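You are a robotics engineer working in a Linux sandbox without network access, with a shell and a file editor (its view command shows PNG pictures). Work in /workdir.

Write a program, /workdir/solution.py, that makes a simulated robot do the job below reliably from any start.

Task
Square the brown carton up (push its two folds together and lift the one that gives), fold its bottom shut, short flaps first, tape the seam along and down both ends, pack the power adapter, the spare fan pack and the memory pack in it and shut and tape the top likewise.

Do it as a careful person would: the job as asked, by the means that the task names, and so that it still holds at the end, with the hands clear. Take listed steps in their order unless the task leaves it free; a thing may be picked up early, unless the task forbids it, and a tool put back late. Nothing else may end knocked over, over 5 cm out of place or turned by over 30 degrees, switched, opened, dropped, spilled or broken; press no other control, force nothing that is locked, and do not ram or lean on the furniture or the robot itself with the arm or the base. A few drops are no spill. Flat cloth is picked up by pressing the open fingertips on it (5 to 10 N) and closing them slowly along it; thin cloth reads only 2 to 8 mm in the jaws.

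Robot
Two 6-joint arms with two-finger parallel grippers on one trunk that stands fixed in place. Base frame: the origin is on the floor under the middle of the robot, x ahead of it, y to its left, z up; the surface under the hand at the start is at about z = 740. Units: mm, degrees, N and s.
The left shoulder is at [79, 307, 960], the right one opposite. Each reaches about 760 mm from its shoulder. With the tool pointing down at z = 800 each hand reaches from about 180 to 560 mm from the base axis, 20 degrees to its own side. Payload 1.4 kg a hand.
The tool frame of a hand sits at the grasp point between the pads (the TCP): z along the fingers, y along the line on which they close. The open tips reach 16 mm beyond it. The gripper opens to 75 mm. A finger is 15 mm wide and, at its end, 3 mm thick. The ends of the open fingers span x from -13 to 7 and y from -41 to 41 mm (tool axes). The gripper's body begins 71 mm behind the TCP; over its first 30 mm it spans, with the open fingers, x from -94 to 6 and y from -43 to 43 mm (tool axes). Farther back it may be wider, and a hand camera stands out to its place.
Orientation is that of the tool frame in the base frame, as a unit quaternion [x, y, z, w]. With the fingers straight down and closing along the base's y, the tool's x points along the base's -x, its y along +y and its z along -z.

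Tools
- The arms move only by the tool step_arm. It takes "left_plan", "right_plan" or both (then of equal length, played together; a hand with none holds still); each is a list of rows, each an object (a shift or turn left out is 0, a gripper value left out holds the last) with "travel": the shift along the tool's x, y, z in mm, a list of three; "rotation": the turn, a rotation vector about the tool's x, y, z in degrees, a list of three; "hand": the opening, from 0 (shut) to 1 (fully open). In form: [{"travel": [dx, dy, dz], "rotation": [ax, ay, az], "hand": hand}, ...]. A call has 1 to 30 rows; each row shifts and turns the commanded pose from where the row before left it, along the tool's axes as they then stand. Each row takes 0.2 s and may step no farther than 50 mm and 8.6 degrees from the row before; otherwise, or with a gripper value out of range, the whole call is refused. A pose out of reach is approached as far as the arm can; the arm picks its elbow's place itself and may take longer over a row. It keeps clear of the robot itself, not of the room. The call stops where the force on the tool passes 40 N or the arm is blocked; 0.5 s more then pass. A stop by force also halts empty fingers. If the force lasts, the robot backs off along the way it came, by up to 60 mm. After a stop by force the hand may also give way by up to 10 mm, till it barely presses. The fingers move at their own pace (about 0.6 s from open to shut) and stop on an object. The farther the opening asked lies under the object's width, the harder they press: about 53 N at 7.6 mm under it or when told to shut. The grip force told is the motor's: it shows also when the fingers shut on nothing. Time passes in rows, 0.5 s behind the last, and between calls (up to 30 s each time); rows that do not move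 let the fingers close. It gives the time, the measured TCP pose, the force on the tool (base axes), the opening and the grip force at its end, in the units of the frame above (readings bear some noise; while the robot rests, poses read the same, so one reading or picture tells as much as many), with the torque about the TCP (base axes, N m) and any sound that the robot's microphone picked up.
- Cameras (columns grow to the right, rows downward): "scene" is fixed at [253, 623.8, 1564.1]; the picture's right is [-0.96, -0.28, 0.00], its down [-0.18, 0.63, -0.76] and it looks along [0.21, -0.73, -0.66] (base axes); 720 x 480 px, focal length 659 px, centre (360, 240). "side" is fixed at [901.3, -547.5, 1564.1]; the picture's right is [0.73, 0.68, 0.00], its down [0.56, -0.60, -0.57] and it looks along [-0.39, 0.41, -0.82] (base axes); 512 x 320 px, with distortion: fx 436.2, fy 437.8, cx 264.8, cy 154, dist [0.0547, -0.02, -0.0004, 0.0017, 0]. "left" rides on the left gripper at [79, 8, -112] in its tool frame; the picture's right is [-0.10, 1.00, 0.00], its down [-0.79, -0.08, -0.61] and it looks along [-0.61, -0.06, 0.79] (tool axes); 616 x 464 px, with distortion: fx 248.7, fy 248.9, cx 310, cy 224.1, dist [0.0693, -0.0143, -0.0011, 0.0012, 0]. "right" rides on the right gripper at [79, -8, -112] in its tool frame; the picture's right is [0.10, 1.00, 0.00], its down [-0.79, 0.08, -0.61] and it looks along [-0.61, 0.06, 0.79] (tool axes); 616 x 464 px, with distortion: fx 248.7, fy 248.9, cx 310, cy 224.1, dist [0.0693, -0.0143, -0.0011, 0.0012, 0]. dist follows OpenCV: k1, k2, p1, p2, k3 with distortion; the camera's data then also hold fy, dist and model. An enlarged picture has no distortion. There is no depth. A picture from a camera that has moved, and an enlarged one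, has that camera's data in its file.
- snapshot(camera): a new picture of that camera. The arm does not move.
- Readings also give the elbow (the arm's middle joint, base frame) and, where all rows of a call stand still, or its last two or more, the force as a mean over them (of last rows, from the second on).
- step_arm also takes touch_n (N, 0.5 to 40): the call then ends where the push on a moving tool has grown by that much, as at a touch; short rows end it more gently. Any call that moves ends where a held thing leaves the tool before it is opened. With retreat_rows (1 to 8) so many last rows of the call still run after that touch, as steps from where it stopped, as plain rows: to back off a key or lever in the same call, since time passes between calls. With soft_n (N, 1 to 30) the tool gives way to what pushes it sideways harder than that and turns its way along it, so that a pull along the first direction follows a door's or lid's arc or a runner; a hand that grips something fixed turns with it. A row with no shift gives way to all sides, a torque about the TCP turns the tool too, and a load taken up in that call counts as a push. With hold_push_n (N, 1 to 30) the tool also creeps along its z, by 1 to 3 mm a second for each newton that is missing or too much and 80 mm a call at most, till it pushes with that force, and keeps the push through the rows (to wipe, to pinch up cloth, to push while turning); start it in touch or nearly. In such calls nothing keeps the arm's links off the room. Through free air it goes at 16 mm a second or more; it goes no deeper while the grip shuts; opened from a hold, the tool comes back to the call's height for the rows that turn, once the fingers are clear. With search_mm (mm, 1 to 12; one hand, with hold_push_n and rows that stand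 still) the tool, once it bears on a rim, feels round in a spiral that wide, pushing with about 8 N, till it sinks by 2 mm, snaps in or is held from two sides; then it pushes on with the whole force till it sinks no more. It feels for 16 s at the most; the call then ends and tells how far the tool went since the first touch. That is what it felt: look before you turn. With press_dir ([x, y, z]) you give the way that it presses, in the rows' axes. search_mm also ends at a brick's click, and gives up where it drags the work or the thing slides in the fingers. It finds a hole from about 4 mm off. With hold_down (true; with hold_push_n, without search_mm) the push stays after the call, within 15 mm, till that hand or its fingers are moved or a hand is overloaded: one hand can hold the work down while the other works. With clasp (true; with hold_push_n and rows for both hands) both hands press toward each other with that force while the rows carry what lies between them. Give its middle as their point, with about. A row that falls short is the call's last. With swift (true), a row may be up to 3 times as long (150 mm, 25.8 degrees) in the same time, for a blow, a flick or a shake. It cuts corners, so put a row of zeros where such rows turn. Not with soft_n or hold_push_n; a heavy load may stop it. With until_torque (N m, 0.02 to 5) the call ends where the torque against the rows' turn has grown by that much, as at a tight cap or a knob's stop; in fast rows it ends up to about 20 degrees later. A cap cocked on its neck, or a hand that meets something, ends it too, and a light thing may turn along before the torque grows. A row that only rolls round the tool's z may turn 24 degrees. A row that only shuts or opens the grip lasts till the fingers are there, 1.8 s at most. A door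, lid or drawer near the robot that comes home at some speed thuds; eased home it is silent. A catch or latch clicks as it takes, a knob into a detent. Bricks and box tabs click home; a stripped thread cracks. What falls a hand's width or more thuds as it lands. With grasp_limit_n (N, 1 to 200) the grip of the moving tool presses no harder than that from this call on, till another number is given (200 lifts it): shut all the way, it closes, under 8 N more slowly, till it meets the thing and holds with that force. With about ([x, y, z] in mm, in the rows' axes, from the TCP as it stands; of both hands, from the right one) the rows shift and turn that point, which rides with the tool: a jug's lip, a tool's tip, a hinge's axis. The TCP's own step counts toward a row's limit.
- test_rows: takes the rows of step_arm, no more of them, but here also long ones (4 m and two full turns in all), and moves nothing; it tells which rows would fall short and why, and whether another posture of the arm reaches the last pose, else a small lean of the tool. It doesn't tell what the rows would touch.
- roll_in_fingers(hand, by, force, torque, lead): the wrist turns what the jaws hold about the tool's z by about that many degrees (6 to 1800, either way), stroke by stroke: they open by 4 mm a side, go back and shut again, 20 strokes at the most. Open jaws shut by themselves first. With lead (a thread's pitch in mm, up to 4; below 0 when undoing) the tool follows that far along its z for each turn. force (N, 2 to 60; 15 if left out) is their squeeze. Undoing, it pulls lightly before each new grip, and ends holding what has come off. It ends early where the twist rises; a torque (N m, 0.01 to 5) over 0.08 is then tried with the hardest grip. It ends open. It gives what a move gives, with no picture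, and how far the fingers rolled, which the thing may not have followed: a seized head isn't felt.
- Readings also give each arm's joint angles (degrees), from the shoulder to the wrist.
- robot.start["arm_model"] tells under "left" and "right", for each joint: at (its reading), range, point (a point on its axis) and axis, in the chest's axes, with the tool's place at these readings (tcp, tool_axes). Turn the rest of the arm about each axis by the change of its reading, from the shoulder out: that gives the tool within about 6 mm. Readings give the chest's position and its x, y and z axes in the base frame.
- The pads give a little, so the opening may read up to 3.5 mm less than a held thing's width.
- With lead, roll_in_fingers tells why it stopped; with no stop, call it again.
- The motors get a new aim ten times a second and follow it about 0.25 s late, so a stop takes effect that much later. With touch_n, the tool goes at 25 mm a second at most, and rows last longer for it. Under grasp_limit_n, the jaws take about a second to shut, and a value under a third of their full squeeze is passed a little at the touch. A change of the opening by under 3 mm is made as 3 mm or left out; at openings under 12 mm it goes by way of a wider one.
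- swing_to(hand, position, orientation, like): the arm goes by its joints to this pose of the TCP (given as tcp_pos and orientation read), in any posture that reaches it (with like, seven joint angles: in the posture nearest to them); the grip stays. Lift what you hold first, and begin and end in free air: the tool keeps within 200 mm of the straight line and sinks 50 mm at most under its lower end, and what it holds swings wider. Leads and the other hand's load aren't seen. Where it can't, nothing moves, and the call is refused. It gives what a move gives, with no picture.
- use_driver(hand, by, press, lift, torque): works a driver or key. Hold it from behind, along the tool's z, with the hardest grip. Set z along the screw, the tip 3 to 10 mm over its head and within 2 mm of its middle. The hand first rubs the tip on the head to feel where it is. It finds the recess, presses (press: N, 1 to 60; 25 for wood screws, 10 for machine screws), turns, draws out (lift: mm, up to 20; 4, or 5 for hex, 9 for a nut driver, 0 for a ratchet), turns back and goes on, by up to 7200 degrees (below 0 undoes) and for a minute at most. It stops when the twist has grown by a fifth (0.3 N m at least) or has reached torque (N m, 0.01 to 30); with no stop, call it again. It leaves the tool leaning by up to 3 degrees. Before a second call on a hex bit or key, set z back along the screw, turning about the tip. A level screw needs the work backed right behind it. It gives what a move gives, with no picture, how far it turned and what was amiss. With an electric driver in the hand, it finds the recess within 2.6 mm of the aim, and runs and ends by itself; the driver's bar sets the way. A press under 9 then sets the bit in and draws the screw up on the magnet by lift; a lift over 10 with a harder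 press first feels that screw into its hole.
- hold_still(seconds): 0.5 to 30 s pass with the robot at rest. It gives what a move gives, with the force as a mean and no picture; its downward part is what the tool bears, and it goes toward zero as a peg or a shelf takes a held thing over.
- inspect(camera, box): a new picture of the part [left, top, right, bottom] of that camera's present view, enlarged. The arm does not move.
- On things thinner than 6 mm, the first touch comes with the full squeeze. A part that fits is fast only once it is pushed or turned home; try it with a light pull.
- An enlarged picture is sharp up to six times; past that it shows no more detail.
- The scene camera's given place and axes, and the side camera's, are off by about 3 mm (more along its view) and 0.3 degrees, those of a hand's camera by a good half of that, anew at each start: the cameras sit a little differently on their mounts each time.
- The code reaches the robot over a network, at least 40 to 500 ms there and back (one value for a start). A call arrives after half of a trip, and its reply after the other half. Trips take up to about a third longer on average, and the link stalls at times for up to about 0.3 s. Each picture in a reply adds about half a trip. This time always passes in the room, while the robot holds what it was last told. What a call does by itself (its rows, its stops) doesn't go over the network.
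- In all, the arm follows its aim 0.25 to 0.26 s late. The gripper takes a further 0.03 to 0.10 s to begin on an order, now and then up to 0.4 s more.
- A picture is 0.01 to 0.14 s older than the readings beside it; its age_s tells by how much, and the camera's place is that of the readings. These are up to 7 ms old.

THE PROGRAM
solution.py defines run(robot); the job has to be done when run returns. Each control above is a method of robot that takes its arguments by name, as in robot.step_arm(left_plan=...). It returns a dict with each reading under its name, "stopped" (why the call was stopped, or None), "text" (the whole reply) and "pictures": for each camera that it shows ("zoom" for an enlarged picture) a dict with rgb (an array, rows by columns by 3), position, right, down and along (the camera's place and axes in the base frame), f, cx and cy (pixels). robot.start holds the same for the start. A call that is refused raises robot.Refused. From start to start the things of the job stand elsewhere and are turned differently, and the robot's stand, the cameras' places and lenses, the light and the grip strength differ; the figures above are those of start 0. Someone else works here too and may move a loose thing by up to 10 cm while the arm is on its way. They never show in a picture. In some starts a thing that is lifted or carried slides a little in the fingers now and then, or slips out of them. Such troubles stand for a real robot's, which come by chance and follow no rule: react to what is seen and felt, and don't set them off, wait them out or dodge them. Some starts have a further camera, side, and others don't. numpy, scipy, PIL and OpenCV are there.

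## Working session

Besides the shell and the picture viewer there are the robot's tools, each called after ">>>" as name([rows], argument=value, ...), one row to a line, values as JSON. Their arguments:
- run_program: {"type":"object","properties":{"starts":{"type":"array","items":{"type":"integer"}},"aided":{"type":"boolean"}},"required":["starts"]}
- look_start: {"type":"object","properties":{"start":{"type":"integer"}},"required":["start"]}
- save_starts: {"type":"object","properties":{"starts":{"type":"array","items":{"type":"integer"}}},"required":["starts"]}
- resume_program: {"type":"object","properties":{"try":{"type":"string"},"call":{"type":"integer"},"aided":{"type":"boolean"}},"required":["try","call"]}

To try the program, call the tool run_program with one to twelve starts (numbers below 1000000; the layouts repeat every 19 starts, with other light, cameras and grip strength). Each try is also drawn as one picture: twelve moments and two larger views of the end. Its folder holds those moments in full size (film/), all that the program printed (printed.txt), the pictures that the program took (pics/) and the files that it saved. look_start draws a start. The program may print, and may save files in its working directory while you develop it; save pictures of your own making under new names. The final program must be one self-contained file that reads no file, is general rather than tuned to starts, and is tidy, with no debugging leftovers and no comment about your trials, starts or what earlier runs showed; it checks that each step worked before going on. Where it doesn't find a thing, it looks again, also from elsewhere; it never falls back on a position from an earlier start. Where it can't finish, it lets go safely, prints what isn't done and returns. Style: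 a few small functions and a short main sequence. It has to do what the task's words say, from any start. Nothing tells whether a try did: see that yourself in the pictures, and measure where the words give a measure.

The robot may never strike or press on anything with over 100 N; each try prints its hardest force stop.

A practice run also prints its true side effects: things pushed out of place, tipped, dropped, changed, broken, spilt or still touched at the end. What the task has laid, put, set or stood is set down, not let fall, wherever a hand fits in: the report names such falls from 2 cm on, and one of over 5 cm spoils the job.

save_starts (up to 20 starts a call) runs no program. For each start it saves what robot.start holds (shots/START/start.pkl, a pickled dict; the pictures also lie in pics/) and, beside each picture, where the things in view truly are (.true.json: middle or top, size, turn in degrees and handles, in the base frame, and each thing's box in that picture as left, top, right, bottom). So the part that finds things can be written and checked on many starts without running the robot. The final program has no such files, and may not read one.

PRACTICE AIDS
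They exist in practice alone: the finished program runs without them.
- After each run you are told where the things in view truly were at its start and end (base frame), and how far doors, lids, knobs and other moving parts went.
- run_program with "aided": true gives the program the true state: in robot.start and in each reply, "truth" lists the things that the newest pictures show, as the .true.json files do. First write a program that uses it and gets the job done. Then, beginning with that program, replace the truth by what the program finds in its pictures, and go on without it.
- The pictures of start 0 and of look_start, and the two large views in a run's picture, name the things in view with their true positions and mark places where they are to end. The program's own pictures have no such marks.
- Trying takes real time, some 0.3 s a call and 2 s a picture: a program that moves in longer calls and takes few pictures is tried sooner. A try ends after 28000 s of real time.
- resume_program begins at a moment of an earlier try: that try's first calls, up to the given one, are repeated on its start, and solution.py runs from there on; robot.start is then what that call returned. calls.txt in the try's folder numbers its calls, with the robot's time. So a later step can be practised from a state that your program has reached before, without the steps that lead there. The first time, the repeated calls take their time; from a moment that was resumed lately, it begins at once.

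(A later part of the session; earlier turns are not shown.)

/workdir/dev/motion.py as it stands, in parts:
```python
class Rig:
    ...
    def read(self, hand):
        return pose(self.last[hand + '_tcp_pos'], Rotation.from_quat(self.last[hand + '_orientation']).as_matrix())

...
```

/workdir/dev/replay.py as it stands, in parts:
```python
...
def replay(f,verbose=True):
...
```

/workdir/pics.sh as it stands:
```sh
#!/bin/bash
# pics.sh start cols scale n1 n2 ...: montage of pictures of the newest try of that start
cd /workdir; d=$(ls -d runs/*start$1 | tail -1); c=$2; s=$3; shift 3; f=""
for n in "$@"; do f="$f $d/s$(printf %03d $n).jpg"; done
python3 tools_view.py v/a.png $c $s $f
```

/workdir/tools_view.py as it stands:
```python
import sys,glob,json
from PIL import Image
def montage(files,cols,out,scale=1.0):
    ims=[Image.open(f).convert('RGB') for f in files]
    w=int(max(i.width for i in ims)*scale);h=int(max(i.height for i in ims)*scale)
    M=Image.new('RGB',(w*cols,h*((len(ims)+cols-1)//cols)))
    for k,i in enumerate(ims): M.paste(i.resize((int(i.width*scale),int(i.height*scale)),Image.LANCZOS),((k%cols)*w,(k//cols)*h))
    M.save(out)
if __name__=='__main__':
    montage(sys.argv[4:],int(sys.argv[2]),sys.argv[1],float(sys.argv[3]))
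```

View /workdir/v/a.png

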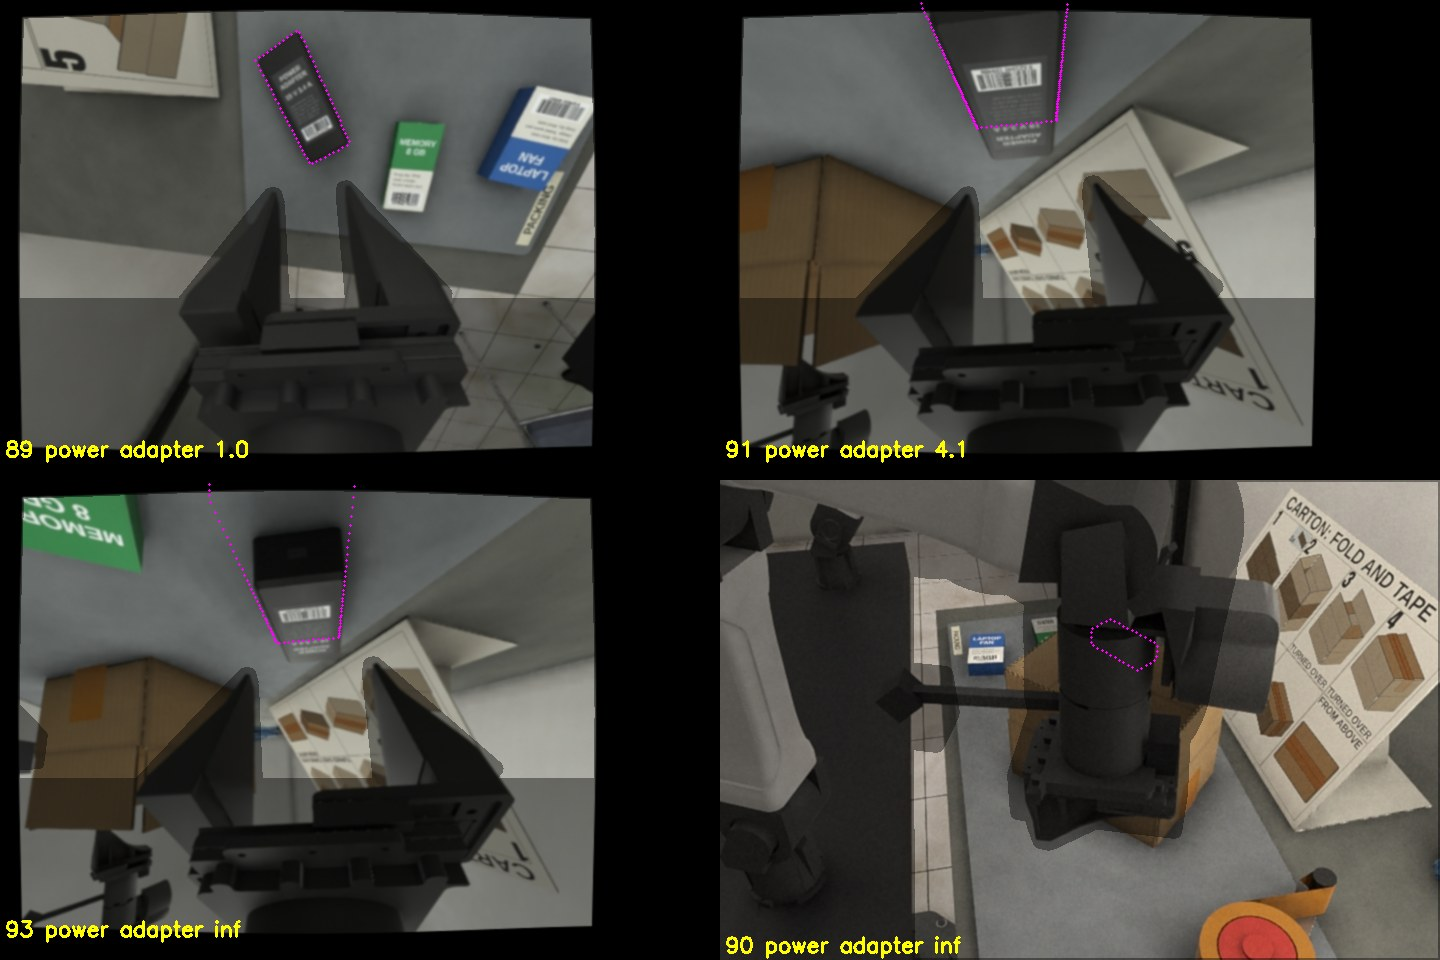

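```bash
cd /workdir && cut -c1-200 runs/102_start122/log.txt | sed -n '/CHECKPOINT taped /,/CHECKPOINT turned/p' | head -120; cat src/f_square.py src/f_turn.py
```

```text
CHECKPOINT taped 298 t 644.9
see81 left carton 0.86/135 d2.1 err 0,-3,0,0 T 1,92,90,90,90 E 1,90,90,89,92
RESULT upper_side tape
see82 scene carton 0.94/120 d2.6 err 1,0,0,0 T 1,92,90,90,90 E 1,90,90,89,92
see83 left carton NO
see84 right carton 0.99/127 d1.4 err 0,1,0,0 T 1,92,90,90,90 E 1,90,90,89,91
[307] l 114,48,-20 F8,1,0 r -112,52,-17 F-7,1,0 | 445,-151,832 y108 t9 1,90,90,90,90
[308] l 150,98,-36 F1,-2,-1 r -146,100,-21 F1,-1,0 | 445,-152,833 y108 t9 1,90,90,90,90
see85 left carton NO
see86 left carton NO
see87 scene carton NO
see88 left carton NO
see89 left carton NO
see90 scene carton NO
see91 left carton NO
see92 left carton NO
see93 scene carton NO
see94 left carton 0.75/96 d5.4 err 3,0,-7,0 T 1,90,90,90,? E -1,1,0,1,1
see95 left carton NO
see96 scene carton NO
TROUBLE the carton is not found < find look_over turn_over doing steps
PRINT Trouble: the carton is not found.
[331] l 246,314,-84 F0,-1,0 | 445,-152,833 y108 t9 1,?,90,90,?
[332] r -187,185,-254 F-1,-1,-1 | 445,-152,833 y108 t9 1,90,90,90,?
see97 left carton NO
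see98 left carton NO
see99 scene carton NO
see100 left carton NO
see101 left carton NO
see102 scene carton NO
see103 left carton NO
see104 left carton NO
see105 scene carton NO
see106 left carton NO
see107 left carton NO
see108 scene carton NO
TROUBLE the carton is not found < find look_over look_at_flaps doing steps
PRINT Trouble: the carton is not found.
[359] l 271,287,-73 F1,-2,-1 | 445,-152,833 y108 t9 1,?,90,90,?
[360] r -187,188,-256 F-1,-1,0 | 445,-152,833 y108 t9 1,90,90,90,?
see109 left carton NO
see110 left carton NO
see111 scene carton NO
see112 left carton 0.75/97 d4.3 err 3,2,-7,0 T 1,90,?,90,90 E -1,1,0,1,1
see113 left carton NO
see114 scene carton NO
see115 left carton NO
see116 left carton NO
see117 scene carton NO
see118 left carton 0.72/108 d2.8 err 8,3,-6,0 T 1,90,90,90,? E -1,1,0,1,-2
see119 left carton NO
see120 left carton NO
see121 scene carton NO
see122 left carton NO
see123 left carton NO
see124 scene carton NO
see125 left carton NO
see126 left carton NO
see127 scene carton NO
see128 left carton NO
see129 left carton NO
see130 scene carton NO
TROUBLE the carton is not found < find look_over turn_over doing steps
PRINT Trouble: the carton is not found.
[405] l 272,290,-68 F1,-3,-2 | 445,-152,833 y108 t9 1,?,90,90,?
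[406] r -187,186,-256 F0,0,0 | 445,-152,833 y108 t9 1,90,90,90,?
see131 left carton NO
see132 left carton NO
see133 scene carton NO
see134 left carton NO
see135 left carton NO
see136 scene carton NO
see137 left carton NO
see138 left carton NO
see139 scene carton NO
see140 left carton NO
see141 left carton NO
see142 scene carton NO
TROUBLE the carton is not found < find look_over look_at_flaps doing steps
PRINT Trouble: the carton is not found.
[434] l 234,302,-130 F1,-1,1 | 445,-152,833 y108 t9 1,?,90,90,?
[435] r -187,187,-256 F0,1,0 | 445,-152,833 y108 t9 1,90,90,90,?
see143 left carton NO
see144 left carton NO
see145 scene carton NO
see146 left carton NO
see147 left carton 0.80/136 d2.0 err 9,2,-6,1 T 1,90,90,90,90 E -1,1,0,1,-2
see148 left carton 0.72/114 d2.1 err 11,4,-6,1 T 1,90,90,90,90 E -1,1,0,1,-2
RESULT upper_side wall
see149 scene carton NO
see150 left carton NO
see151 left carton 0.83/153 d1.9 err 11,4,-6,1 T 1,90,90,90,90 E -1,1,0,1,-2
[459] l 1,61,-85 F1,0,-1 w60 | 445,-152,833 y108 t9 1,90,90,90,90
[460] l -1,79,-87 F0,2,0 w3 | 440,-154,834 y108 t12 1,90,90,90,90
[461] l -1,79,-87 F0,1,0 w3 | 440,-154,834 y108 t12 1,90,90,90,90
[462] l -1,-80,87 F1,0,-1 w3 | 417,-151,845 y133 t3 -1,0,0,1,-2
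see152 left carton 0.91/107 d5.2 err 2,0,1,0 T -1,0,0,1,-2 E -1,0,0,1,-2
HOLD carton 0,0,0 -2,0,0
[464] l -1,-81,87 F0,0,-1 w3 | 417,-151,818 y133 t2 -1,0,0,1,-2
[465] l -1,-79,87 F0,0,-1 w3 | 419,-153,797 y133 t1 -1,0,0,1,-1
[466] l -2,-78,90 F0,0,0 w40 | 419,-153,795 y133 t0 -1,0,0,1,-1
[467] l 39,-77,157 F0,-1,0 w40 | 419,-153,795 y133 t0 -1,0,0,1,-1
see153 left carton 0.88/127 d2.9 err 0,-2,0,0 T -1,0,0,1,-1 E -1,0,0,1,-1
RESULT upper_side mouth
STATE err 0,-2,0,0 T -1,0,0,1,-1 E -1,0,0,1,-1
CHECKPOINT turned 469 t 989.5


# ---------------------------------------------------------------- squaring the carton and standing it up

def touch(arm, frame, R, point, force=(0, 0, 0)):
    """The aim with which the finger tips push with a force at a point. The tool's axes R, point and force are in a frame."""
    return arm.pushing(arm.eased(frame @ tip_at(point, R)), frame[:3, :3] @ force, (0, 0, 12))


def under(carton):
    """Level frame on the board under the middle of the wall on which the carton lies; y runs to the left along that wall."""
    skew = carton.values[0]
    x, y, _ = apply(carton.place, (75 * sin(skew), 75 * cos(skew), 0))
    return flat_pose(x, y, TOP, heading(carton.place) - 90)


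def expect_skews(carton, wall, *skews):
    guesses = [(wall @ pose((0, 0, 3.5), LYING) @ pose((-75 * sin(s), -75 * cos(s), 0)), np.r_[s, np.zeros(8)]) for s in skews]
    carton.expect(np.r_[8, 12, 3, 0.4, 0.4, 4, 8, np.full(8, 2.0)], *guesses)


def at_left_fold(arm, wall, opened, force=0.0, off=0.0, lift=0.0):
    """The left finger at its fold. With its tip on the board, it first leans so as to meet the fold at the height of the crease."""
    lean = np.interp(opened, (35, 80), (33, 43))
    return touch(arm, wall, aim((0.22, -sin(lean), -cos(lean)), -X), (-5, 112.5 + off, 1.5 + lift), (0, -0.75 * force, -min(3 + 0.35 * force, 9)))


def at_right_fold(arm, wall, lean, opened, force=0.0, off=0.0, lift=0.0):
    """The right finger's flank at its fold, when the wall below that fold has risen by this angle.

    Near square the finger leans over the fold and presses down too, so that the carton does not slide when the left one leaves."""
    lean, depth = np.interp(opened, (50, 85), (lean, -35)), np.interp(opened, (2, 45), (8.5, 15))
    slope, down = max(opened, 90 - lean, 90), np.interp(opened, (2, 5, 70, 90, 105, 130), (2, 0, 0, 7, 7, 4)) * (force > 0)
    point = np.array([-5, -110 - 150 * cos(opened), 3.5 + 150 * sin(opened) + lift])
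    point += depth * np.array([0, cos(slope), -sin(slope)]) - (4 + off) * np.array([0, sin(slope), cos(slope)])
    return touch(arm, wall, aim((0.15, sin(lean), -cos(lean)), -X), point, (0, force, -down))


def push_folds(cell, lean, force):
    """The left finger stands at the left fold; the right one pushes the right fold toward it and lifts it as it gives.

    As the creases spring back, it goes on well past square."""
    left, right, carton = cell.left, cell.right, cell.carton
    start = np.clip(90 - carton.values[0], 2, 90)
    approach(carton, 0, lambda: {left: at_left_fold(left, under(carton), start, 0, 20, 70),
                                 right: at_right_fold(right, under(carton), lean, start, 0, 20, 70)})
    wall = under(carton)
    expect_skews(carton, wall, 0, 15, 30, 55, 88)

    def push(*stages, off=0, lift=0):
        cell.move({left: [at_left_fold(left, wall, *stage, off, lift) for stage in stages],
                   right: [at_right_fold(right, wall, lean, *stage, off, lift) for stage in stages]}, step=8, turn=4)
    push((start, 0), off=14)
    if start < 20:
        push((start, 4), (start, 9), *[(max(a, start), force) for a in (5, 12, 24)], (35, 0.7 * force), (45, 0.4 * force))
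        if np.linalg.norm(left.tip - right.tip) > 360:
            push((20, 6), (2, 5), (2, 0))
            push((2, 0), off=15, lift=60)
            return
    push(*[(a, 3) for a in np.linspace(max(start, 55), 94, 5)])
    left.move(at_left_fold(left, wall, 94, 0, 8, 8), at_left_fold(left, wall, 94, 0, 150, 130), step=20)
    right.move(*[at_right_fold(right, wall, lean, a, 2.5) for a in np.linspace(100, 138, 6)], step=8)
    right.stay(15)
    right.move(*[at_right_fold(right, wall, lean, a) for a in np.linspace(138, 80, 8)], step=8)
    right.move(at_right_fold(right, wall, lean, 80, 0, 20, 60))


def station(cell):
    """Where the carton is to stand while it is shut and taped: on the board and within easy reach of both hands."""
    x, y, _ = cell.board.place[:3, 3]
    ahead, aside = max(min(x - 350, 22), x - 470), np.clip(-290 - y, 0, 45)
    return flat_pose(400 + ahead, -130 + 0.55 * ahead - aside, TOP + cell.carton.depth, 133)


def flap_grip(arm, carton, goal):
    """The easiest hold on the upper flap of the lying carton, the hand's place before that flap, and its place once it has bent it up."""
    def grip(slant, bend):
        hold, hinge = tip_at((0, -76.7, 88), aim(-cos(slant) * Z - sin(slant) * X, X - Z)), pose((0, -76.7, 45.5))
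        bent = carton.place @ hinge @ pose(R=rot(X, bend)) @ inv(hinge) @ hold
        return hold, pose(carton.place[:3, :3] @ (45, 0, 72) - 10 * Z) @ bent, bent

    def ease(grip):
        hold, before, bent = grip
        way = [before, bent, between(raised(bent, 80), raised(goal @ hold, 50), 0.5), goal @ hold]
        return min(joint_margin(arm.joints(np.array(way))).min(), 12) - 0.3 * angle(-bent[2, 2], 1) - 0.1 * abs(angle(-hold[0, 2], -hold[2, 2]) - 52)
    return max((grip(slant, bend) for slant in range(20, 71, 8) for bend in (20, 27, 35, 45)), key=ease)


def stand_up(cell):
    """Lift the carton by its upper flap and stand it at the station with that flap's end upward."""
    arm, carton, goal = cell.left, cell.carton, station(cell)
    approach(carton, 60, lambda: {arm: flap_grip(arm, carton, goal)[1]})
    hold, before, bent = flap_grip(arm, carton, goal)
    arm.move(raised(bent, -15), step=12)
    arm.move(bent, width=0, step=4, grasp_limit_n=40)
    arm.stay(4)
    if not 1.5 < arm.width < 7:
        arm.stay(4, 60)
        arm.move(before, step=15)
        raise Trouble('the flap is not gripped')
    arm.carry(carton, hold)
    hanging = bent @ inv(hold)
    hanging[2, 3] = goal[2, 3] + 74
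    arm.move(*[between(hanging, raised(goal, 60), t) @ hold for t in np.linspace(0, 1, 5)], step=12, turn=4)
    check_hold(arm)
    set_down(arm, goal)


def set_down(arm, place):
    """Stand the carton level and without pressing on it, which would skew it."""
    carton, T = arm.held, place @ arm.hold
    arm.move(raised(T, 30), step=12, turn=4)
    arm.move(raised(T, 4), step=5)
    carton.fall(place)
    arm.carry(None)
    arm.stay(4, 40)
    arm.move(pose(place[:3, :3] @ (45, 0, 72)) @ T, step=15)


def look_over(cell):
    """Measure the carton anew, from the side that shows its skew if it lies."""
    return find(cell.left, cell.carton, *((340, (1, -0.4, -1), 0.7 * SURE) if cell.carton.lies else (380, (0.5, -0.6, -1))))


def set_up(cell):
    carton, pushes = cell.carton, iter(((3, 22), (0, 24), (3, 24), (6, 25), (-3, 26), (3, 27), (8, 27), (0, 27)))
    while carton.lies:
        push = next(pushes, None)
        if push is None:
            raise Trouble('the carton does not stay square and stand')
        if carton.values[0] < 3:
            stand_up(cell)
        else:
            push_folds(cell, *push)
            rest(cell.right)
        look_over(cell)


# ---------------------------------------------------------------- sliding and turning the carton between two finger tips

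FINGER_AXES = {'left': aim((-1, 0, -1), Y) @ rot(Z, 15), 'right': rot(X, -55) @ aim((sin(34), 0, -cos(34)), Y) @ rot(Z, 160)}
WAYS_UP = {'tape': (pose((0, 0, 121)), (90, 0)), 'wall': (pose((0, -37, 78.5), rot(X, -90)), (0, 90)), 'mouth': (pose((0, 0, 47)), (0, 90))}
TURNED = np.r_[10, 15, 0.7, 0.6, 0.6, 5, 2, np.full(8, 4.0)]


def footing(T):
    """Level frame on the board under a pose."""
    return flat_pose(*T[:2, 3], TOP, heading(T))


def finger_axes(arm, way):
    """The lean of a finger, round the line between both tips, that leaves its arm most room along a way."""
    R = rot(X, (0, 10, -10, 20, -20, 30, 40)) @ FINGER_AXES[arm.name]
    q = arm.joints(np.array([T @ tip_at(SIDE[arm.name] * gap * X, R) for T in way for gap in (114, 145)]))
    gaps = arm.clearance(q, 0, arm.cell.obstacles(but=[arm.cell.carton])).min(0)
    return R[(np.minimum(joint_margin(q).min(0), 12) + 2 * np.minimum(gaps, 20)).argmax()]


def clasp(cell, way, outcome):
    """Clasp the carton's ends between the corners of two finger tips, on which it can swing, and move it.

    way() gives the poses for the point midway between the tips; outcome() the carton's place and values to expect."""
    carton, axes = cell.carton, {arm: finger_axes(arm, way()) for arm in cell.arms.values()}

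    def tips(*stages):
        return {arm: [touch(arm, T, R, SIDE[arm.name] * gap * X, (-SIDE[arm.name] * force, 0, force / 16)) for T, gap, force in stages]
                for arm, R in axes.items()}
    approach(carton, 0, lambda: {arm: T for arm, (T,) in tips((raised(way()[0], 25), 148, 0)).items()})
    first, *_, last = poses = way()
    carton.expect(TURNED, outcome(), (carton.place, carton.values))
    cell.move(tips((first, 135, 0), (first, 114, 0), *[(T, 114, 8) for T in poses]), step=6)
    cell.move(tips((raised(last, 2), 114, 0), (raised(last, 10), 140, 0), (raised(last, 60), 148, 0)), step=8)
    rest(cell.right)


def recentre(cell):
    """Slide the carton back to the station if it has strayed."""
    carton, goal = cell.carton, footing(station(cell))
    stray = inv(goal) @ footing(carton.place)
    if np.linalg.norm(stray[:2, 3]) > 35 or abs(heading(stray)) > 7:
        clasp(cell, lambda: [raised(between(footing(carton.place), goal, t), 78 if carton.floored else 98) for t in np.linspace(0, 1, 4)],
              lambda: (station(cell), carton.values))
        look_over(cell)
        rest(cell.left)


def tip_over(cell):
    """Lift the carton near its front wall, so that it swings round, and lay it on its back wall."""
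    carton, goal = cell.carton, footing(station(cell)) @ flat_pose(-5, -10, 0, -22)

    def way():
        lift = [footing(carton.place) @ pose((0, y, height)) for y, height in ((55, 103), (55, 118), (48, 135), (35, 155), (20, 180))]
        return lift + [raised(goal, height) for height in (175, 131)]
    clasp(cell, way, lambda: (goal @ pose((0, -18, 78.5), rot(X, -90)), np.r_[-carton.values[0], carton.values[[5, 6, 8, 7, 1, 2, 4, 3]]]))


def upper_side(view, ground):
    """What the half-shut carton over this ground has on top: the uneven shade of its mouth, its tape, or a plain wall."""
    pixels = view.project(apply(ground, lattice(range(-80, 81, 8), range(-52, 53, 8), 162)))
    tints = np.ma.masked_where(np.dstack([sample(view.inside, pixels) < 0.99] * 3), np.log(sample(view.rgb, pixels) + 8))
    if sum(np.abs(np.diff(tints, axis=k)).mean() for k in (0, 1)) > 0.085:
        return 'mouth'
    return 'tape' if np.linalg.norm(tints[5:9].mean((0, 1)) - tints[[0, 1, -2, -1]].mean((0, 1))) > 0.08 else 'wall'


def turn_over(cell):
    """Tip the carton over and stand it on its taped bottom. As its outline is much the same every way up, its top has to tell."""
    carton = cell.carton
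    for _ in range(7):
        view, ground = look_over(cell), footing(carton.box()[0])
        side = upper_side(view, ground)
        if side != ('wall' if carton.lies else 'mouth' if carton.floored else 'tape'):
            carton.expect(TURNED, (ground @ WAYS_UP[side][0], np.r_[0, np.repeat(WAYS_UP[side][1], 4)]))
        elif side == 'tape':
            tip_over(cell)
        elif side == 'wall':
            stand_up(cell)
        else:
            return
    raise Trouble('the carton does not turn over')
```

```bash
cd /workdir && ./pics.sh 122 3 0.8 85 86 87 88 94 147; cut -c1-200 runs/102_start122/log.txt | sed -n '/CHECKPOINT surveyed/,/CHECKPOINT room/p' | head -70
```

```text
CHECKPOINT surveyed 37 t 76.7
see27 scene fan pack NO
see28 left fan pack 1.00/114 d0.8 err 1,-1,0 -0.1
[41] l 234,-42,16 F-4,1,-1 w75 | 380,-330,753 y90 t0 88,0,0,0,0
[42] l 233,-4,18 F0,0,0 w75 | 380,-330,753 y90 t0 88,0,0,0,0
[43] l 236,-1,18 F0,-1,0 w55 | 380,-330,753 y90 t0 88,0,0,0,0
[44] l 236,-12,19 F2,0,3 w55 | 380,-330,753 y90 t0 88,0,0,0,0
[45] l 235,-44,19 F2,2,2 w55 | 380,-330,753 y90 t0 88,0,0,0,0
[47] l 381,-22,-113 F1,0,1 w55 | 380,-330,753 y90 t0 88,0,0,0,0
[48] l 380,-7,-113 F1,0,1 w55 | 380,-330,753 y90 t0 88,0,0,0,0
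[49] l 381,-2,-111 F1,1,2 w55 | 380,-330,753 y90 t0 88,0,0,0,0
[50] l 381,-2,-111 F0,0,1 w75 | 380,-330,753 y90 t0 88,0,0,0,0
[51] l 382,-56,-108 F1,1,2 w75 | 380,-330,753 y90 t0 88,0,0,0,0
see29 left fan pack 0.98/86 d1.1 err 1,0,0 -0.1
see30 scene power adapter 0.98/40 d3.9 err 2,1,0 0.2
see31 left power adapter 0.71/64 d1.2 err 2,1,0 -0.0
[60] l 270,-47,-154 F2,0,1 w71 | 
[61] l 270,-9,-155 F1,-2,1 w71 | 
[62] l 270,-9,-157 F0,0,-1 w51 | 
[63] l 274,-14,-155 F1,2,0 w50 | 
[64] l 276,-42,-150 F0,1,-1 w48 | 
MOVED memory pack 350,10,758 -> 330,27,758 in go call 64 65
[66] l 359,-55,105 F3,-6,0 w46 | 
[67] l 355,-32,112 F1,-7,1 w46 | 
[68] l 355,-32,112 F1,-8,-1 w46 | 
[69] l 340,-15,116 F-1,-1,0 w71 | 
[70] l 345,-63,118 F-2,0,-1 w71 | 
see32 left power adapter NO
see33 left power adapter NO
see34 scene power adapter NO
see35 left power adapter 0.74/64 d1.7 err 0,-6,-11 0.4
MOVED power adapter 270,-8,774 -> 267,-36,763 in go call 78 80
see36 scene memory pack 1.00/23 d5.9 err 3,-1,0 -1.1
see37 left memory pack 0.98/97 d0.8 err 1,-1,0 0.5
see38 scene memory pack 1.00/26 d4.6 err 2,0,0 0.2
see39 left memory pack 0.93/91 d0.8 err 1,1,-1 1.2
[86] l 364,-39,41 F-1,0,-2 w68 | 
[87] l 365,-1,41 F0,0,0 w68 | 
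[88] l 365,1,42 F-1,0,0 w43 | 
[89] l 365,-12,41 F0,1,1 w43 | 
[90] l 365,-45,41 F-2,1,0 w43 | 
[93] l 376,-19,14 F1,0,0 w43 | 
[94] l 376,-2,15 F0,1,0 w43 | 
[95] l 377,1,17 F0,-1,0 w43 | 
[96] l 377,1,18 F0,0,-1 w69 | 
[97] l 379,-55,19 F1,1,1 w69 | 
see40 left memory pack 0.94/79 d1.1 err 0,0,0 0.9
see41 scene fan pack 0.92/34 d4.0 err 1,-1,0 -0.4
see42 left fan pack 1.00/115 d0.8 err 2,0,0 0.1
[105] l 378,-42,-112 F0,-1,1 w75 | 380,-330,753 y90 t0 88,0,0,0,0
[106] l 378,-4,-111 F0,0,1 w75 | 380,-330,753 y90 t0 88,0,0,0,0
[107] l 380,0,-111 F0,0,-1 w55 | 380,-330,753 y90 t0 88,0,0,0,0
[108] l 380,-11,-111 F0,1,0 w55 | 380,-330,753 y90 t0 88,0,0,0,0
[109] l 378,-45,-111 F2,0,4 w55 | 380,-330,753 y90 t0 88,0,0,0,0
[111] l 381,-21,-113 F0,0,0 w55 | 380,-330,753 y90 t0 88,0,0,0,0
[112] l 381,-6,-113 F2,0,2 w55 | 380,-330,753 y90 t0 88,0,0,0,0
[113] l 383,1,-110 F-2,-1,-1 w55 | 380,-330,753 y90 t0 88,0,0,0,0
[114] l 382,1,-110 F1,-1,0 w75 | 380,-330,753 y90 t0 88,0,0,0,0
[115] l 383,-55,-109 F3,0,3 w75 | 380,-330,753 y90 t0 88,0,0,0,0
see43 left fan pack 1.00/86 d1.1 err 1,-1,0 0.5
STATE err 1,0,2,0 T 88,0,0,0,0 E 88,0,0,0,0
CHECKPOINT room 119 t 226.4
```

View /workdir/v/a.png

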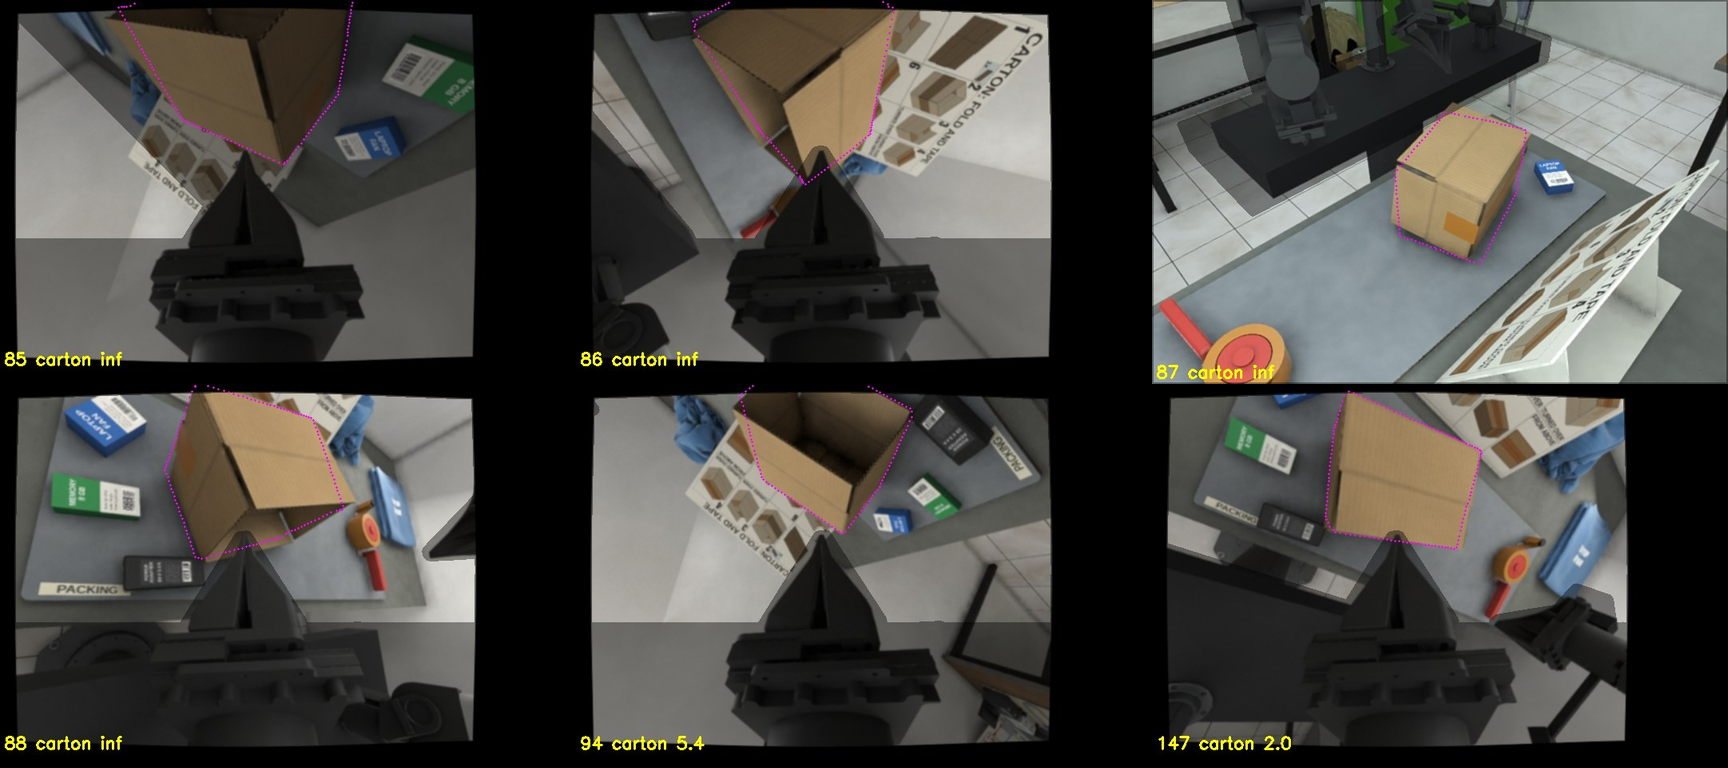

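```bash
cd /workdir && cat src/z_dbg.py dev/x2.py dev/x7.py; ls runs/102_start122 | grep -v '^s[0-9]' | head -40; cat dev/t14.py
```

```text
# ================================================================ DEBUG (not in the final program)
import sys, builtins, glob, pickle, traceback, time
from PIL import Image
np.set_printoptions(precision=1, suppress=True, linewidth=220)
_log = open('log.txt', 'w')
def log(*a):
    builtins.print(*a, file=_log, flush=True)
def print(*a):
    builtins.print(*a); log('PRINT', *a)
NAMES = {'fan pack': 'spare fan pack', 'power adapter': 'power adapter', 'memory pack': 'memory pack', 'tape gun': 'red tape gun', 'board': 'grey work board'}
class Counted:
    def __init__(self, robot, n=0):
        self._r, self.n, self.start, self.Refused = robot, n, robot.start, robot.Refused
    def __getattr__(self, k):
        f = getattr(self._r, k)
        def call(**a):
            self.n += 1
            r = f(**a)
            x = [l for l in r['text'].split('\n') if l and not l.startswith(('time', 'left_', 'right_', 'chest', 'left j', 'right j', 'taken', 'stops so', 'truth', 'picture', 'scene', 'left:', 'right:'))]
            if x and k == 'step_arm': log('      [%d]' % self.n, ' / '.join(x)[:200])
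            return r
        return call
def ints(v): return ','.join('?' if x != x else str(int(round(x))) for x in v)
def truth(cell):
    return {t['name'].replace('brown carton ', ''): t for t in cell.last.get('truth') or []}
def carton_truth(cell):
    T = truth(cell)
    if 'brown carton' not in T: return None
    Zs = [unit(T[k]['axis']) for k in ('left wall', 'right wall', 'back wall') if k in T]
    Xs = [s * unit(T[k]['axis']) for k, s in (('back bottom flap', -1), ('front bottom flap', 1), ('back top flap', 1), ('front top flap', -1)) if k in T]
    ws = [T[k]['now'] for k in ('left wall', 'right wall') if k in T] + [180 - T[k]['now'] for k in ('back wall',) if k in T]
    if not Zs or not Xs: return None
    R = aim(Zs[0], Xs[0]); w = np.mean(ws)
    C = pose(np.array(T['brown carton']['centre']) - 76.7 * R[:, 1] * sin(w) - 75 * R[:, 0] * cos(w), R)
    fl = [T.get(f'{a} {b} flap', {}).get('now', np.nan) for b in ('bottom', 'top') for a in ('left', 'right', 'front', 'back')]
    if R[2, 2] < -0.5:
        return C @ pose(R=rot(X, 180)), np.array([w - 90] + [fl[k] for k in (4, 5, 7, 6, 0, 1, 3, 2)])
    return C, np.array([90 - w] + fl)
def against_truth(thing):
    cell = thing.cell
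    if thing.place is None: return 'unknown'
    if thing is cell.carton:
        t = carton_truth(cell)
        if t is None: return f'at {thing.place[:3, 3]} {thing.values.round()}'
        return f'err {ints(nudge_between(t[0], thing.place)[[0, 1, 2, 5]])} T {ints(t[1][:5])} E {ints(thing.values[:5])}'
    t = truth(cell).get(NAMES[thing.name])
    if t is None: return f'at {thing.place[:3, 3]} y{heading(thing.place):.0f}'
    extra = f" tilt {np.degrees(np.arccos(thing.place[2, 2])):.0f}/{t.get('tilt', 0)} h {ints(apply(thing.place, (-93.5, -18, 0.5)) - t['handles'][0])} g{len(thing.guesses)}" if thing is cell.gun and thing.fallen else ''
    return f"err {ints(thing.place[:3, 3] - t['centre'])} {(heading(thing.place) - t['yaw'] + 45) % 90 - 45:.1f}" + extra
_pics = [0]
def overlay(v, things, text=''):
    im = (v.rgb * (0.6 + 0.4 * v.inside[..., None])).astype(np.uint8).copy()
    for t in things:
        if t.place is None: continue
        parts = [apply(inv(v.place) @ t.place, p) for p in t.parts()]
        e, s, n = outline(v, parts, t.outlined, 5)
        for p in outline_pixels(v, parts, e, s): cv2.circle(im, (int(round(p[0])), int(round(p[1]))), 1, (255, 0, 255), -1)
    cv2.putText(im, text, (5, im.shape[0] - 8), 0, 0.7, (255, 255, 0), 2)
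    return im
def state_of(cell):
    items = {i.name: i for i in [cell.left, cell.right, cell.scene, cell.board, cell.carton, cell.gun] + cell.packs}
    plain = lambda o: {k: v for k, v in o.__dict__.items() if k not in ('cell', 'colours', 'held', 'shape', 'yaws', 'robot', 'arms', 'left', 'right', 'scene', 'board', 'carton', 'gun', 'packs', 'belief')}
    d = dict(items={k: plain(v) for k, v in items.items()}, cell=plain(cell), cov=cell.belief.covariance, spans={k.name: v for k, v in cell.belief.spans.items()},
             held={a.name: a.held and a.held.name for a in cell.arms.values()}, n=cell.robot.n)
    d['cell']['last'] = {k: v for k, v in cell.last.items() if k != 'pictures'}
    return d
def restore(cell, d):
    items = {i.name: i for i in [cell.left, cell.right, cell.scene, cell.board, cell.carton, cell.gun] + cell.packs}
    for k, v in d['items'].items(): items[k].__dict__.update(v)
    cell.__dict__.update(d['cell']); cell.belief.covariance = d['cov']; cell.belief.spans = {items[k]: v for k, v in d['spans'].items()}
    for k, v in d['held'].items(): cell.arms[k].held = v and items[v]
    cell.robot.n = d['n']; cell.packs = [p for p in cell.packs if p.name in d['items']]
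def checkpoint(cell, name):
    pickle.dump(state_of(cell), open(f'cp_{name}.pkl', 'wb')); log('CHECKPOINT', name, cell.robot.n, 't', cell.last['time'])
def begin(robot):
    cell = Cell(Counted(robot)); cell.stage = None
    if robot.start['time'] > 0:
        for f in sorted(glob.glob('/workdir/runs/*/cp_*.pkl'), reverse=True):
            d = pickle.load(open(f, 'rb')); l = d['cell']['last']
            if abs(l['time'] - robot.start['time']) < 3 and all(np.allclose(l[k], robot.start[k], atol=1.5) for k in ('left_tcp_pos', 'right_tcp_pos')):
                restore(cell, d); cell.stage = f.split('cp_')[1][:-4]; log('RESUMED', f); break
        else: raise SystemExit('no checkpoint')
    return cell
def steps(cell, *pairs):
    names = [n for n, _ in pairs]
    try:
        for n, f in pairs[names.index(cell.stage) + 1 if cell.stage else 0:]:
            VERBOSE[0] = n != 'surveyed'; f(cell); checkpoint(cell, n)
    except Exception: log(''.join(l for l in traceback.format_exc().splitlines(True) if l.strip(' ~^\n')))
_see, _update, _prepared = Cell.see, Belief.update, Cell.prepared
def prepared(self, eye, picture):
    v = _prepared(self, eye, picture); v.picture = picture
    return v
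def update(self, view, thing, fit):
    view.fit = fit; _update(self, view, thing, fit)
def see(self, view, thing, *a, **k):
    view.fit = None; before = pickle.dumps(dict(state=state_of(self), picture=view.picture, thing=thing.name, eye=view.eye.name, args=a, options=k))
    ok = _see(self, view, thing, *a, **k); _pics[0] += 1
    log(f'see{_pics[0]} {view.eye.name} {thing.name}', f'{view.fit.share:.2f}/{view.fit.count} d{ok:.1f} {against_truth(thing)}' if ok < 1e9 else 'NO')
    Image.fromarray(overlay(view, [thing], f'{_pics[0]} {thing.name} {ok:.1f}')).save(f's{_pics[0]:03d}.jpg', quality=88)
    if ok > 1e9 or KEEP: open(f's{_pics[0]:03d}.pkl', 'wb').write(before)
    return ok
KEEP = True
Cell.see, Belief.update, Cell.prepared = see, update, prepared
def shot(cell, camera='scene', point=None, half=250):
    r = cell.robot.snapshot(camera=camera); p = r['pictures'][camera]
    if point is not None:
        v = View(cell.scene, p); u, w = v.project(np.array(point, float)); H, W = p['rgb'].shape[:2]
        a = min(half * p['f'] / np.linalg.norm(np.array(point) - p['position']), W / 2); b = a * H / W
        u, w = np.clip(u, a, W - a), np.clip(w, b, H - b)
        p = cell.robot.inspect(camera=camera, box=[int(u - a), int(w - b), int(u + a), int(w + b)])['pictures']['zoom']
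    _pics[0] += 1; Image.fromarray(p['rgb']).save(f's{_pics[0]:03d}.jpg', quality=88); log(f'   shot{_pics[0]}')
VERBOSE = [False]
_play = Cell.play
def play(self, paths, widths, **options):
    try:
        return _play(self, paths, widths, **options)
    finally:
        watch(self, sys._getframe(1).f_code.co_name)
        if VERBOSE[0] and sys._getframe(1).f_code.co_name != 'go':
            t = carton_truth(self); C = t[0] if t else self.carton.place
            o = ''
            for a in paths:
                p = apply(inv(C) @ a.place @ inv(a.hold), ROLLER) if a.held is self.gun else apply(inv(C), a.tip)
                o += f' {a.name[0]} {ints(p)} F{ints(C[:3, :3].T @ a.force)}' + (f' w{a.width:.0f}' if a.width > 1 else '')
            log(f'[{self.robot.n}]' + o, '|', '' if t is None else f'{ints(C[:3, 3])} y{heading(C):.0f} t{np.degrees(np.arccos(min(1, np.abs(C[2, :3]).max()))):.0f} ' + ints(t[1][:5]))
Cell.play = play
_was = {}
def watch(cell, how):
    for name, t in truth(cell).items():
        if name in NAMES.values() or name == 'brown carton':
            p, held = np.array(t['centre']), any(a.held and NAMES.get(a.held.name, 'brown carton') == name for a in cell.arms.values())
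            if name in _was and not held and not _was[name][1] and np.linalg.norm(p - _was[name][0]) > 20 and (name != 'brown carton' or how == 'go' == _was[name][2] ):
                log('MOVED', name, ints(_was[name][0]), '->', ints(p), 'in', how, 'call', _was[name][3], cell.robot.n)
            _was[name] = p, held, how, cell.robot.n
    for a in cell.arms.values():
        if a.held: _was.pop(NAMES.get(a.held.name, 'brown carton'), None)
_check_hold = check_hold
def check_hold(arm):
    h = arm.hold; r = _check_hold(arm); d = h @ inv(arm.hold); log('HOLD', arm.held.name, ints(d[:3, 3]), ints(rotvec(d[:3, :3]))); return r
_Trouble_init = Trouble.__init__
def _ti(self, *a):
    _Trouble_init(self, *a); log('TROUBLE', a[0][:110], '<', ' '.join(f.name for f in traceback.extract_stack()[::-1][1:9] if f.name not in ('play', 'move', 'attempt', 'run', '<lambda>'))[:90])
Trouble.__init__ = _ti
def _logged(f):
    def g(*a):
        r = f(*a); log('RESULT', f.__name__, r); return r
    return g
upper_side, lies_inside, tape_shows, fold_short, crease_left_flap = map(_logged, (upper_side, lies_inside, tape_shows, fold_short, crease_left_flap))

def doing(cell, step, *a):
    if not attempt(cell, step, *a): raise RuntimeError('gave up')
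    log('STATE', against_truth(cell.carton))
LABELS = 'surveyed room standing shut taped turned pack1 pack2 packed shut2 taped2'.split()
def run(robot):
    steps(begin(robot), *[(n, lambda c, s=s: doing(c, *s[1:])) for n, s in zip(LABELS, STEPS)], ('home', lambda c: doing(c, return_gun)), ('end', withdraw))

def doing(cell, step, *a):
    if not attempt(cell, step, *a): raise RuntimeError('gave up')
    log('STATE', against_truth(cell.carton))
LABELS = 'surveyed room standing shut taped turned pack1 pack2 packed shut2 taped2'.split()
def run(robot):
    cell = begin(robot); k = LABELS.index(cell.stage) + 2
    steps(cell, *[(n, lambda c, s=s: doing(c, *s[1:])) for n, s in zip(LABELS[:k], STEPS)])
calls.txt
cp_end.pkl
cp_home.pkl
cp_pack1.pkl
cp_pack2.pkl
cp_packed.pkl
cp_room.pkl
cp_shut.pkl
cp_shut2.pkl
cp_standing.pkl
cp_surveyed.pkl
cp_taped.pkl
cp_taped2.pkl
cp_turned.pkl
film
film.png
log.txt
pics
printed.txt
solution.py
"""t14.py [layouts]: whole job on the ideal robot; least joint margin, clearance and most easing per function"""
import sys; args=sys.argv[1:]; sys.argv=['x']
exec(open('/workdir/dev/t9.py').read().split('_parking=parking')[0])
tape_shows=lambda a:True; check_hold=lambda a:True
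_lo=look_over
def look_over(c): _lo(c); return c.carton
upper_side=lambda C,g:'wall' if C.lies else 'mouth' if C.floored else 'tape'
log=lambda *a:0
Arm.lift_off=lambda s,*p:(setattr(s,'pressing',False),s.move(*p))
_rows,_eased=Arm.aims,Arm.eased; low={}
FN=('lay_tape','hold_long_flaps','tip_over','recentre','stand_up','fold_short','crease_left_flap','fold_long','fold_long_flaps','push_folds')
def where():
    st=[f.name for f in traceback.extract_stack()]; n=[x for x in st if x in FN]
    return n[-1][:9]+'2'*('stand_up' in n and 'turn_over' in st) if n else None,'go' in st
def note(k,i,v): a=low.setdefault(k,[99,99,99]); a[i]=min(a[i],int(v))
def rows(self,path):
    n,go=where()
    if n and not go and not (self.held is self.cell.carton):
        note(n+self.name[0].upper(),0,joint_margin(path).min())
        note(n+self.name[0].upper(),1,self.clearance(path,boxes=self.cell.obstacles(but=[self.cell.carton,self.cell.gun])[n=='push_fold':]).min())
    return _rows(self,path)
def eased(self,T,*a,**k):
    E=_eased(self,T,*a,**k); n,_=where()
    if n: note(n+self.name[0].upper(),2,-np.linalg.norm(nudge_between(T,E)[3:]))
    return E
Arm.aims,Arm.eased=rows,eased
import os
exec(os.environ.get('VAR',''))
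LIM=int(os.environ.get('LIM',6))
def report(): r=' '.join(f'{k}{v}'.replace(' ','') for k,v in low.items() if v[0]<6 or v[1]<LIM or v[2]<-18); low.clear(); return r
_park=park
def park(p):
    r=_park(p); p.cell.parks+=p.name[0]+('' if p.cell.carton.lies else "'") if r else '-'; return r
def one(s):
    c=ideal_cell(s); c.parks=''
    try:
        for name,f,*a in STEPS: f(c,*a)
        return_gun(c); return f'{s} OK {c.robot.rows} {c.parks} '+report()
    except Trouble as e: return f'{s} {e} {[(f.name,f.lineno) for f in traceback.extract_tb(e.__traceback__)[1:5]]} '+report()
if __name__=='__main__':
    import multiprocessing as mp
    with mp.Pool(2) as p:
        for r in p.imap(one,list(map(int,args)) if args else range(19)): print(r)
```

```bash
cd /workdir && cat > dev/t40.py <<'EOF'
import sys,glob,pickle
sys.argv=['x']
exec(open('/workdir/dev/replay.py').read().split('if __name__')[0].split('run =')[0]) if 0 else None
EOF
cat dev/replay.py; sed -n 1,60p dev/t9.py; cat src/a_geo.py | sed -n 1,130p
```

```text
"""replay.py RUN n1 n2 ...: redo logged looks offline"""
import sys,os
exec(open('/workdir/dev/lib.py').read())
os.chdir('/tmp'); _ov=overlay
src=open('/workdir/src/z_dbg.py').read(); exec(src[:src.index('_see, _update')]); print=builtins.print
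def replay(f,verbose=True):
    d=load(f); st=d['state']; c=Cell(Counted(type('R',(),dict(start=st['cell']['last'],Refused=None)))); restore(c,st)
    t={i.name:i for i in [c.board,c.carton,c.gun]+c.packs}[d['thing']]; eye=c.scene if d['eye']=='scene' else c.arms[d['eye']]
    v=c.prepared(eye,d['picture']); fits=[]; F=Belief.fit
    def fit(self,view,thing,place,values):
        r=F(self,view,thing,place,values); fits.append((r,(place,values))); return r
    Belief.fit=fit; r=c.see(v,t,*d['args'],**d['options']); Belief.fit=F
    if verbose: print(f[-8:-4],t.name,[(round(a.share,2),a.count) for a,_ in fits],round(r,1),against_truth(t))
    if r>1e9 and fits:
        a,p=max(fits,key=lambda p:p[0].share*p[0].count); t.place,t.values=p; t.correct(a.change)
    return c,v,t,r
if __name__=='__main__':
    ims=[]
    for n in sys.argv[2:]:
        c,v,t,r=replay(glob.glob(f'/workdir/runs/{sys.argv[1]}*/s{int(n):03d}.pkl')[0])
        ims+=[overlay(v,[t],n),np.uint8(255*t.colours(v)[0]*(0.5+0.5*v.free))[...,None].repeat(3,2)]
    sheet(ims,4 if len(ims)>2 else 2,0.75 if len(ims)>2 else 1.2)
exec(open('/workdir/dev/fake.py').read())
log=lambda *a:0; ints=lambda v:''; tape_shows=lambda a:0; lies_inside=lambda p:True
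import traceback,sys
Arm.pushing=lambda s,T,f,p=None:T
_take=take
def take(arm,thing,ch,width,thickness,force,*m):
    arm.cell.robot.thick=thickness
    try: _take(arm,thing,ch,width,thickness,force,*m)
    finally: pass
_sa=Ideal.step_arm
def sa(s,**k):
    r=_sa(s,**k)
    for h in SIDE:
        if 'grasp_limit_n' in k and k.get(h+'_plan') and s.w[h]==0: s.w[h]=getattr(s,'thick',3); s.thick=3
    return s.reply()
Ideal.step_arm=sa
_parking=parking
_park=park
def park(p):
    T=_parking(p.cell.left,p); a='L'
    if T is None: T=_parking(p.cell.right,p); a='R'
    print(a,' ',p.name[:3],'way' if in_the_way(p,p.place)>0 else 'reach',*p.place[:2,3].round().astype(int),round(heading(p.place)),'->',*(['NONE'] if T is None else [*T[:2,3].round().astype(int),round(heading(T))]),end=';'); return _park(p)
for s in (map(int,sys.argv[1:]) if sys.argv[1:] else range(19)):
    c=ideal_cell(s); t0=time.time()
    try:
        survey(c); make_room(c); rest(c.left)
        print(' |',end='')
        c.carton.place=station(c); c.carton.place[2,3]=UPRIGHT; c.carton.values=np.r_[0,np.zeros(4),np.full(4,90.)]
        pack_all(c); print(' OK',s)
    except Trouble as e: print(s,e,[(f.name,f.lineno) for f in traceback.extract_tb(e.__traceback__)[1:5]])
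"""Squares a flat carton up, shuts and tapes its bottom, packs three things in it, and shuts and tapes its top.

Lengths are in mm, angles in degrees, forces in N. A pose is a 4 x 4 matrix in the base frame.
The carton's frame has X along the seam toward the robot's left, Y toward the front wall and Z toward the flaps in work.
"""
import collections
import contextlib
import heapq
import itertools
import math
import re

import cv2
import numpy as np
from scipy.spatial.distance import cdist
from scipy.spatial.transform import Rotation


class Trouble(Exception):
    """A step did not work."""


# ---------------------------------------------------------------- geometry

X, Y, Z = np.eye(3)
CORNERS = np.array(list(itertools.product((-1.0, 1.0), repeat=3)))


def sin(degrees):
    return np.sin(np.radians(degrees))


def cos(degrees):
    return np.cos(np.radians(degrees))


def angle(y, x):
    return np.degrees(np.arctan2(y, x))


def unit(v):
    return np.asarray(v, float) / np.linalg.norm(v)


def rot(axis, degrees):
    """Rotation about an axis; a stack of them for an array of angles."""
    K = np.cross(np.eye(3), unit(axis))
    a = np.asarray(degrees, float)[..., None, None]
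    return np.eye(3) + sin(a) * K + (1 - cos(a)) * (K @ K)


def rotvec(R):
    return Rotation.from_matrix(R).as_rotvec(degrees=True)


def from_rotvec(v):
    return Rotation.from_rotvec(np.array(v, float), degrees=True).as_matrix()


def pose(p=(0, 0, 0), R=np.eye(3)):
    T = np.zeros(np.broadcast_shapes(np.shape(p)[:-1], R.shape[:-2]) + (4, 4))
    T[..., :3, :3], T[..., :3, 3], T[..., 3, 3] = R, p, 1
    return T


def flat_pose(x, y, z, yaw):
    return pose(np.stack(np.broadcast_arrays(x, y, z), -1), rot(Z, yaw))


def heading(T):
    return angle(T[1, 0], T[0, 0])


def raised(T, height):
    return pose((0, 0, height)) @ T


def backed(T, distance):
    """A tool pose, drawn back along the fingers."""
    return T @ pose((0, 0, -distance))


def inv(T):
    return np.linalg.inv(T)


def apply(T, points):
    points = np.asarray(points, float)
    if points.ndim == 1:
        return T[..., :3, :3] @ points + T[..., :3, 3]
    return points @ np.swapaxes(T[..., :3, :3], -1, -2) + T[..., None, :3, 3]


def between(A, B, t):
    return pose(A[:3, 3] + t * (B[:3, 3] - A[:3, 3]), A[:3, :3] @ from_rotvec(t * rotvec(A[:3, :3].T @ B[:3, :3])))


def nudged(T, change):
    """T, shifted by change[:3] and turned about its own origin by change[3:6]."""
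    return pose(T[:3, 3] + change[:3], from_rotvec(change[3:6]) @ T[:3, :3])


def nudge_between(A, B):
    return np.r_[B[:3, 3] - A[:3, 3], rotvec(B[:3, :3] @ A[:3, :3].T)]


def aim(z, x):
    """Tool axes with the fingers along z and the camera's side as near to x as may be."""
    z = unit(z)
    x = unit(np.asarray(x, float) - z * np.dot(x, z))
    return np.column_stack([x, np.cross(z, x), z])


def tip_at(p, R):
    """Tool pose that puts the finger tips at p."""
    return backed(pose(p, R), 16)


def block(low, high):
    return np.where(CORNERS < 0, low, high).astype(float)


def drum(x, y, radius, low, high, sides=24):
    a = np.arange(sides) * 360 / sides
    return np.array([(x + radius * cos(b), y + radius * sin(b), z) for b in a for z in (low, high)])


def lattice(xs, ys, z):
    return np.stack(np.meshgrid(xs, ys, z), -1)[:, :, 0]
```

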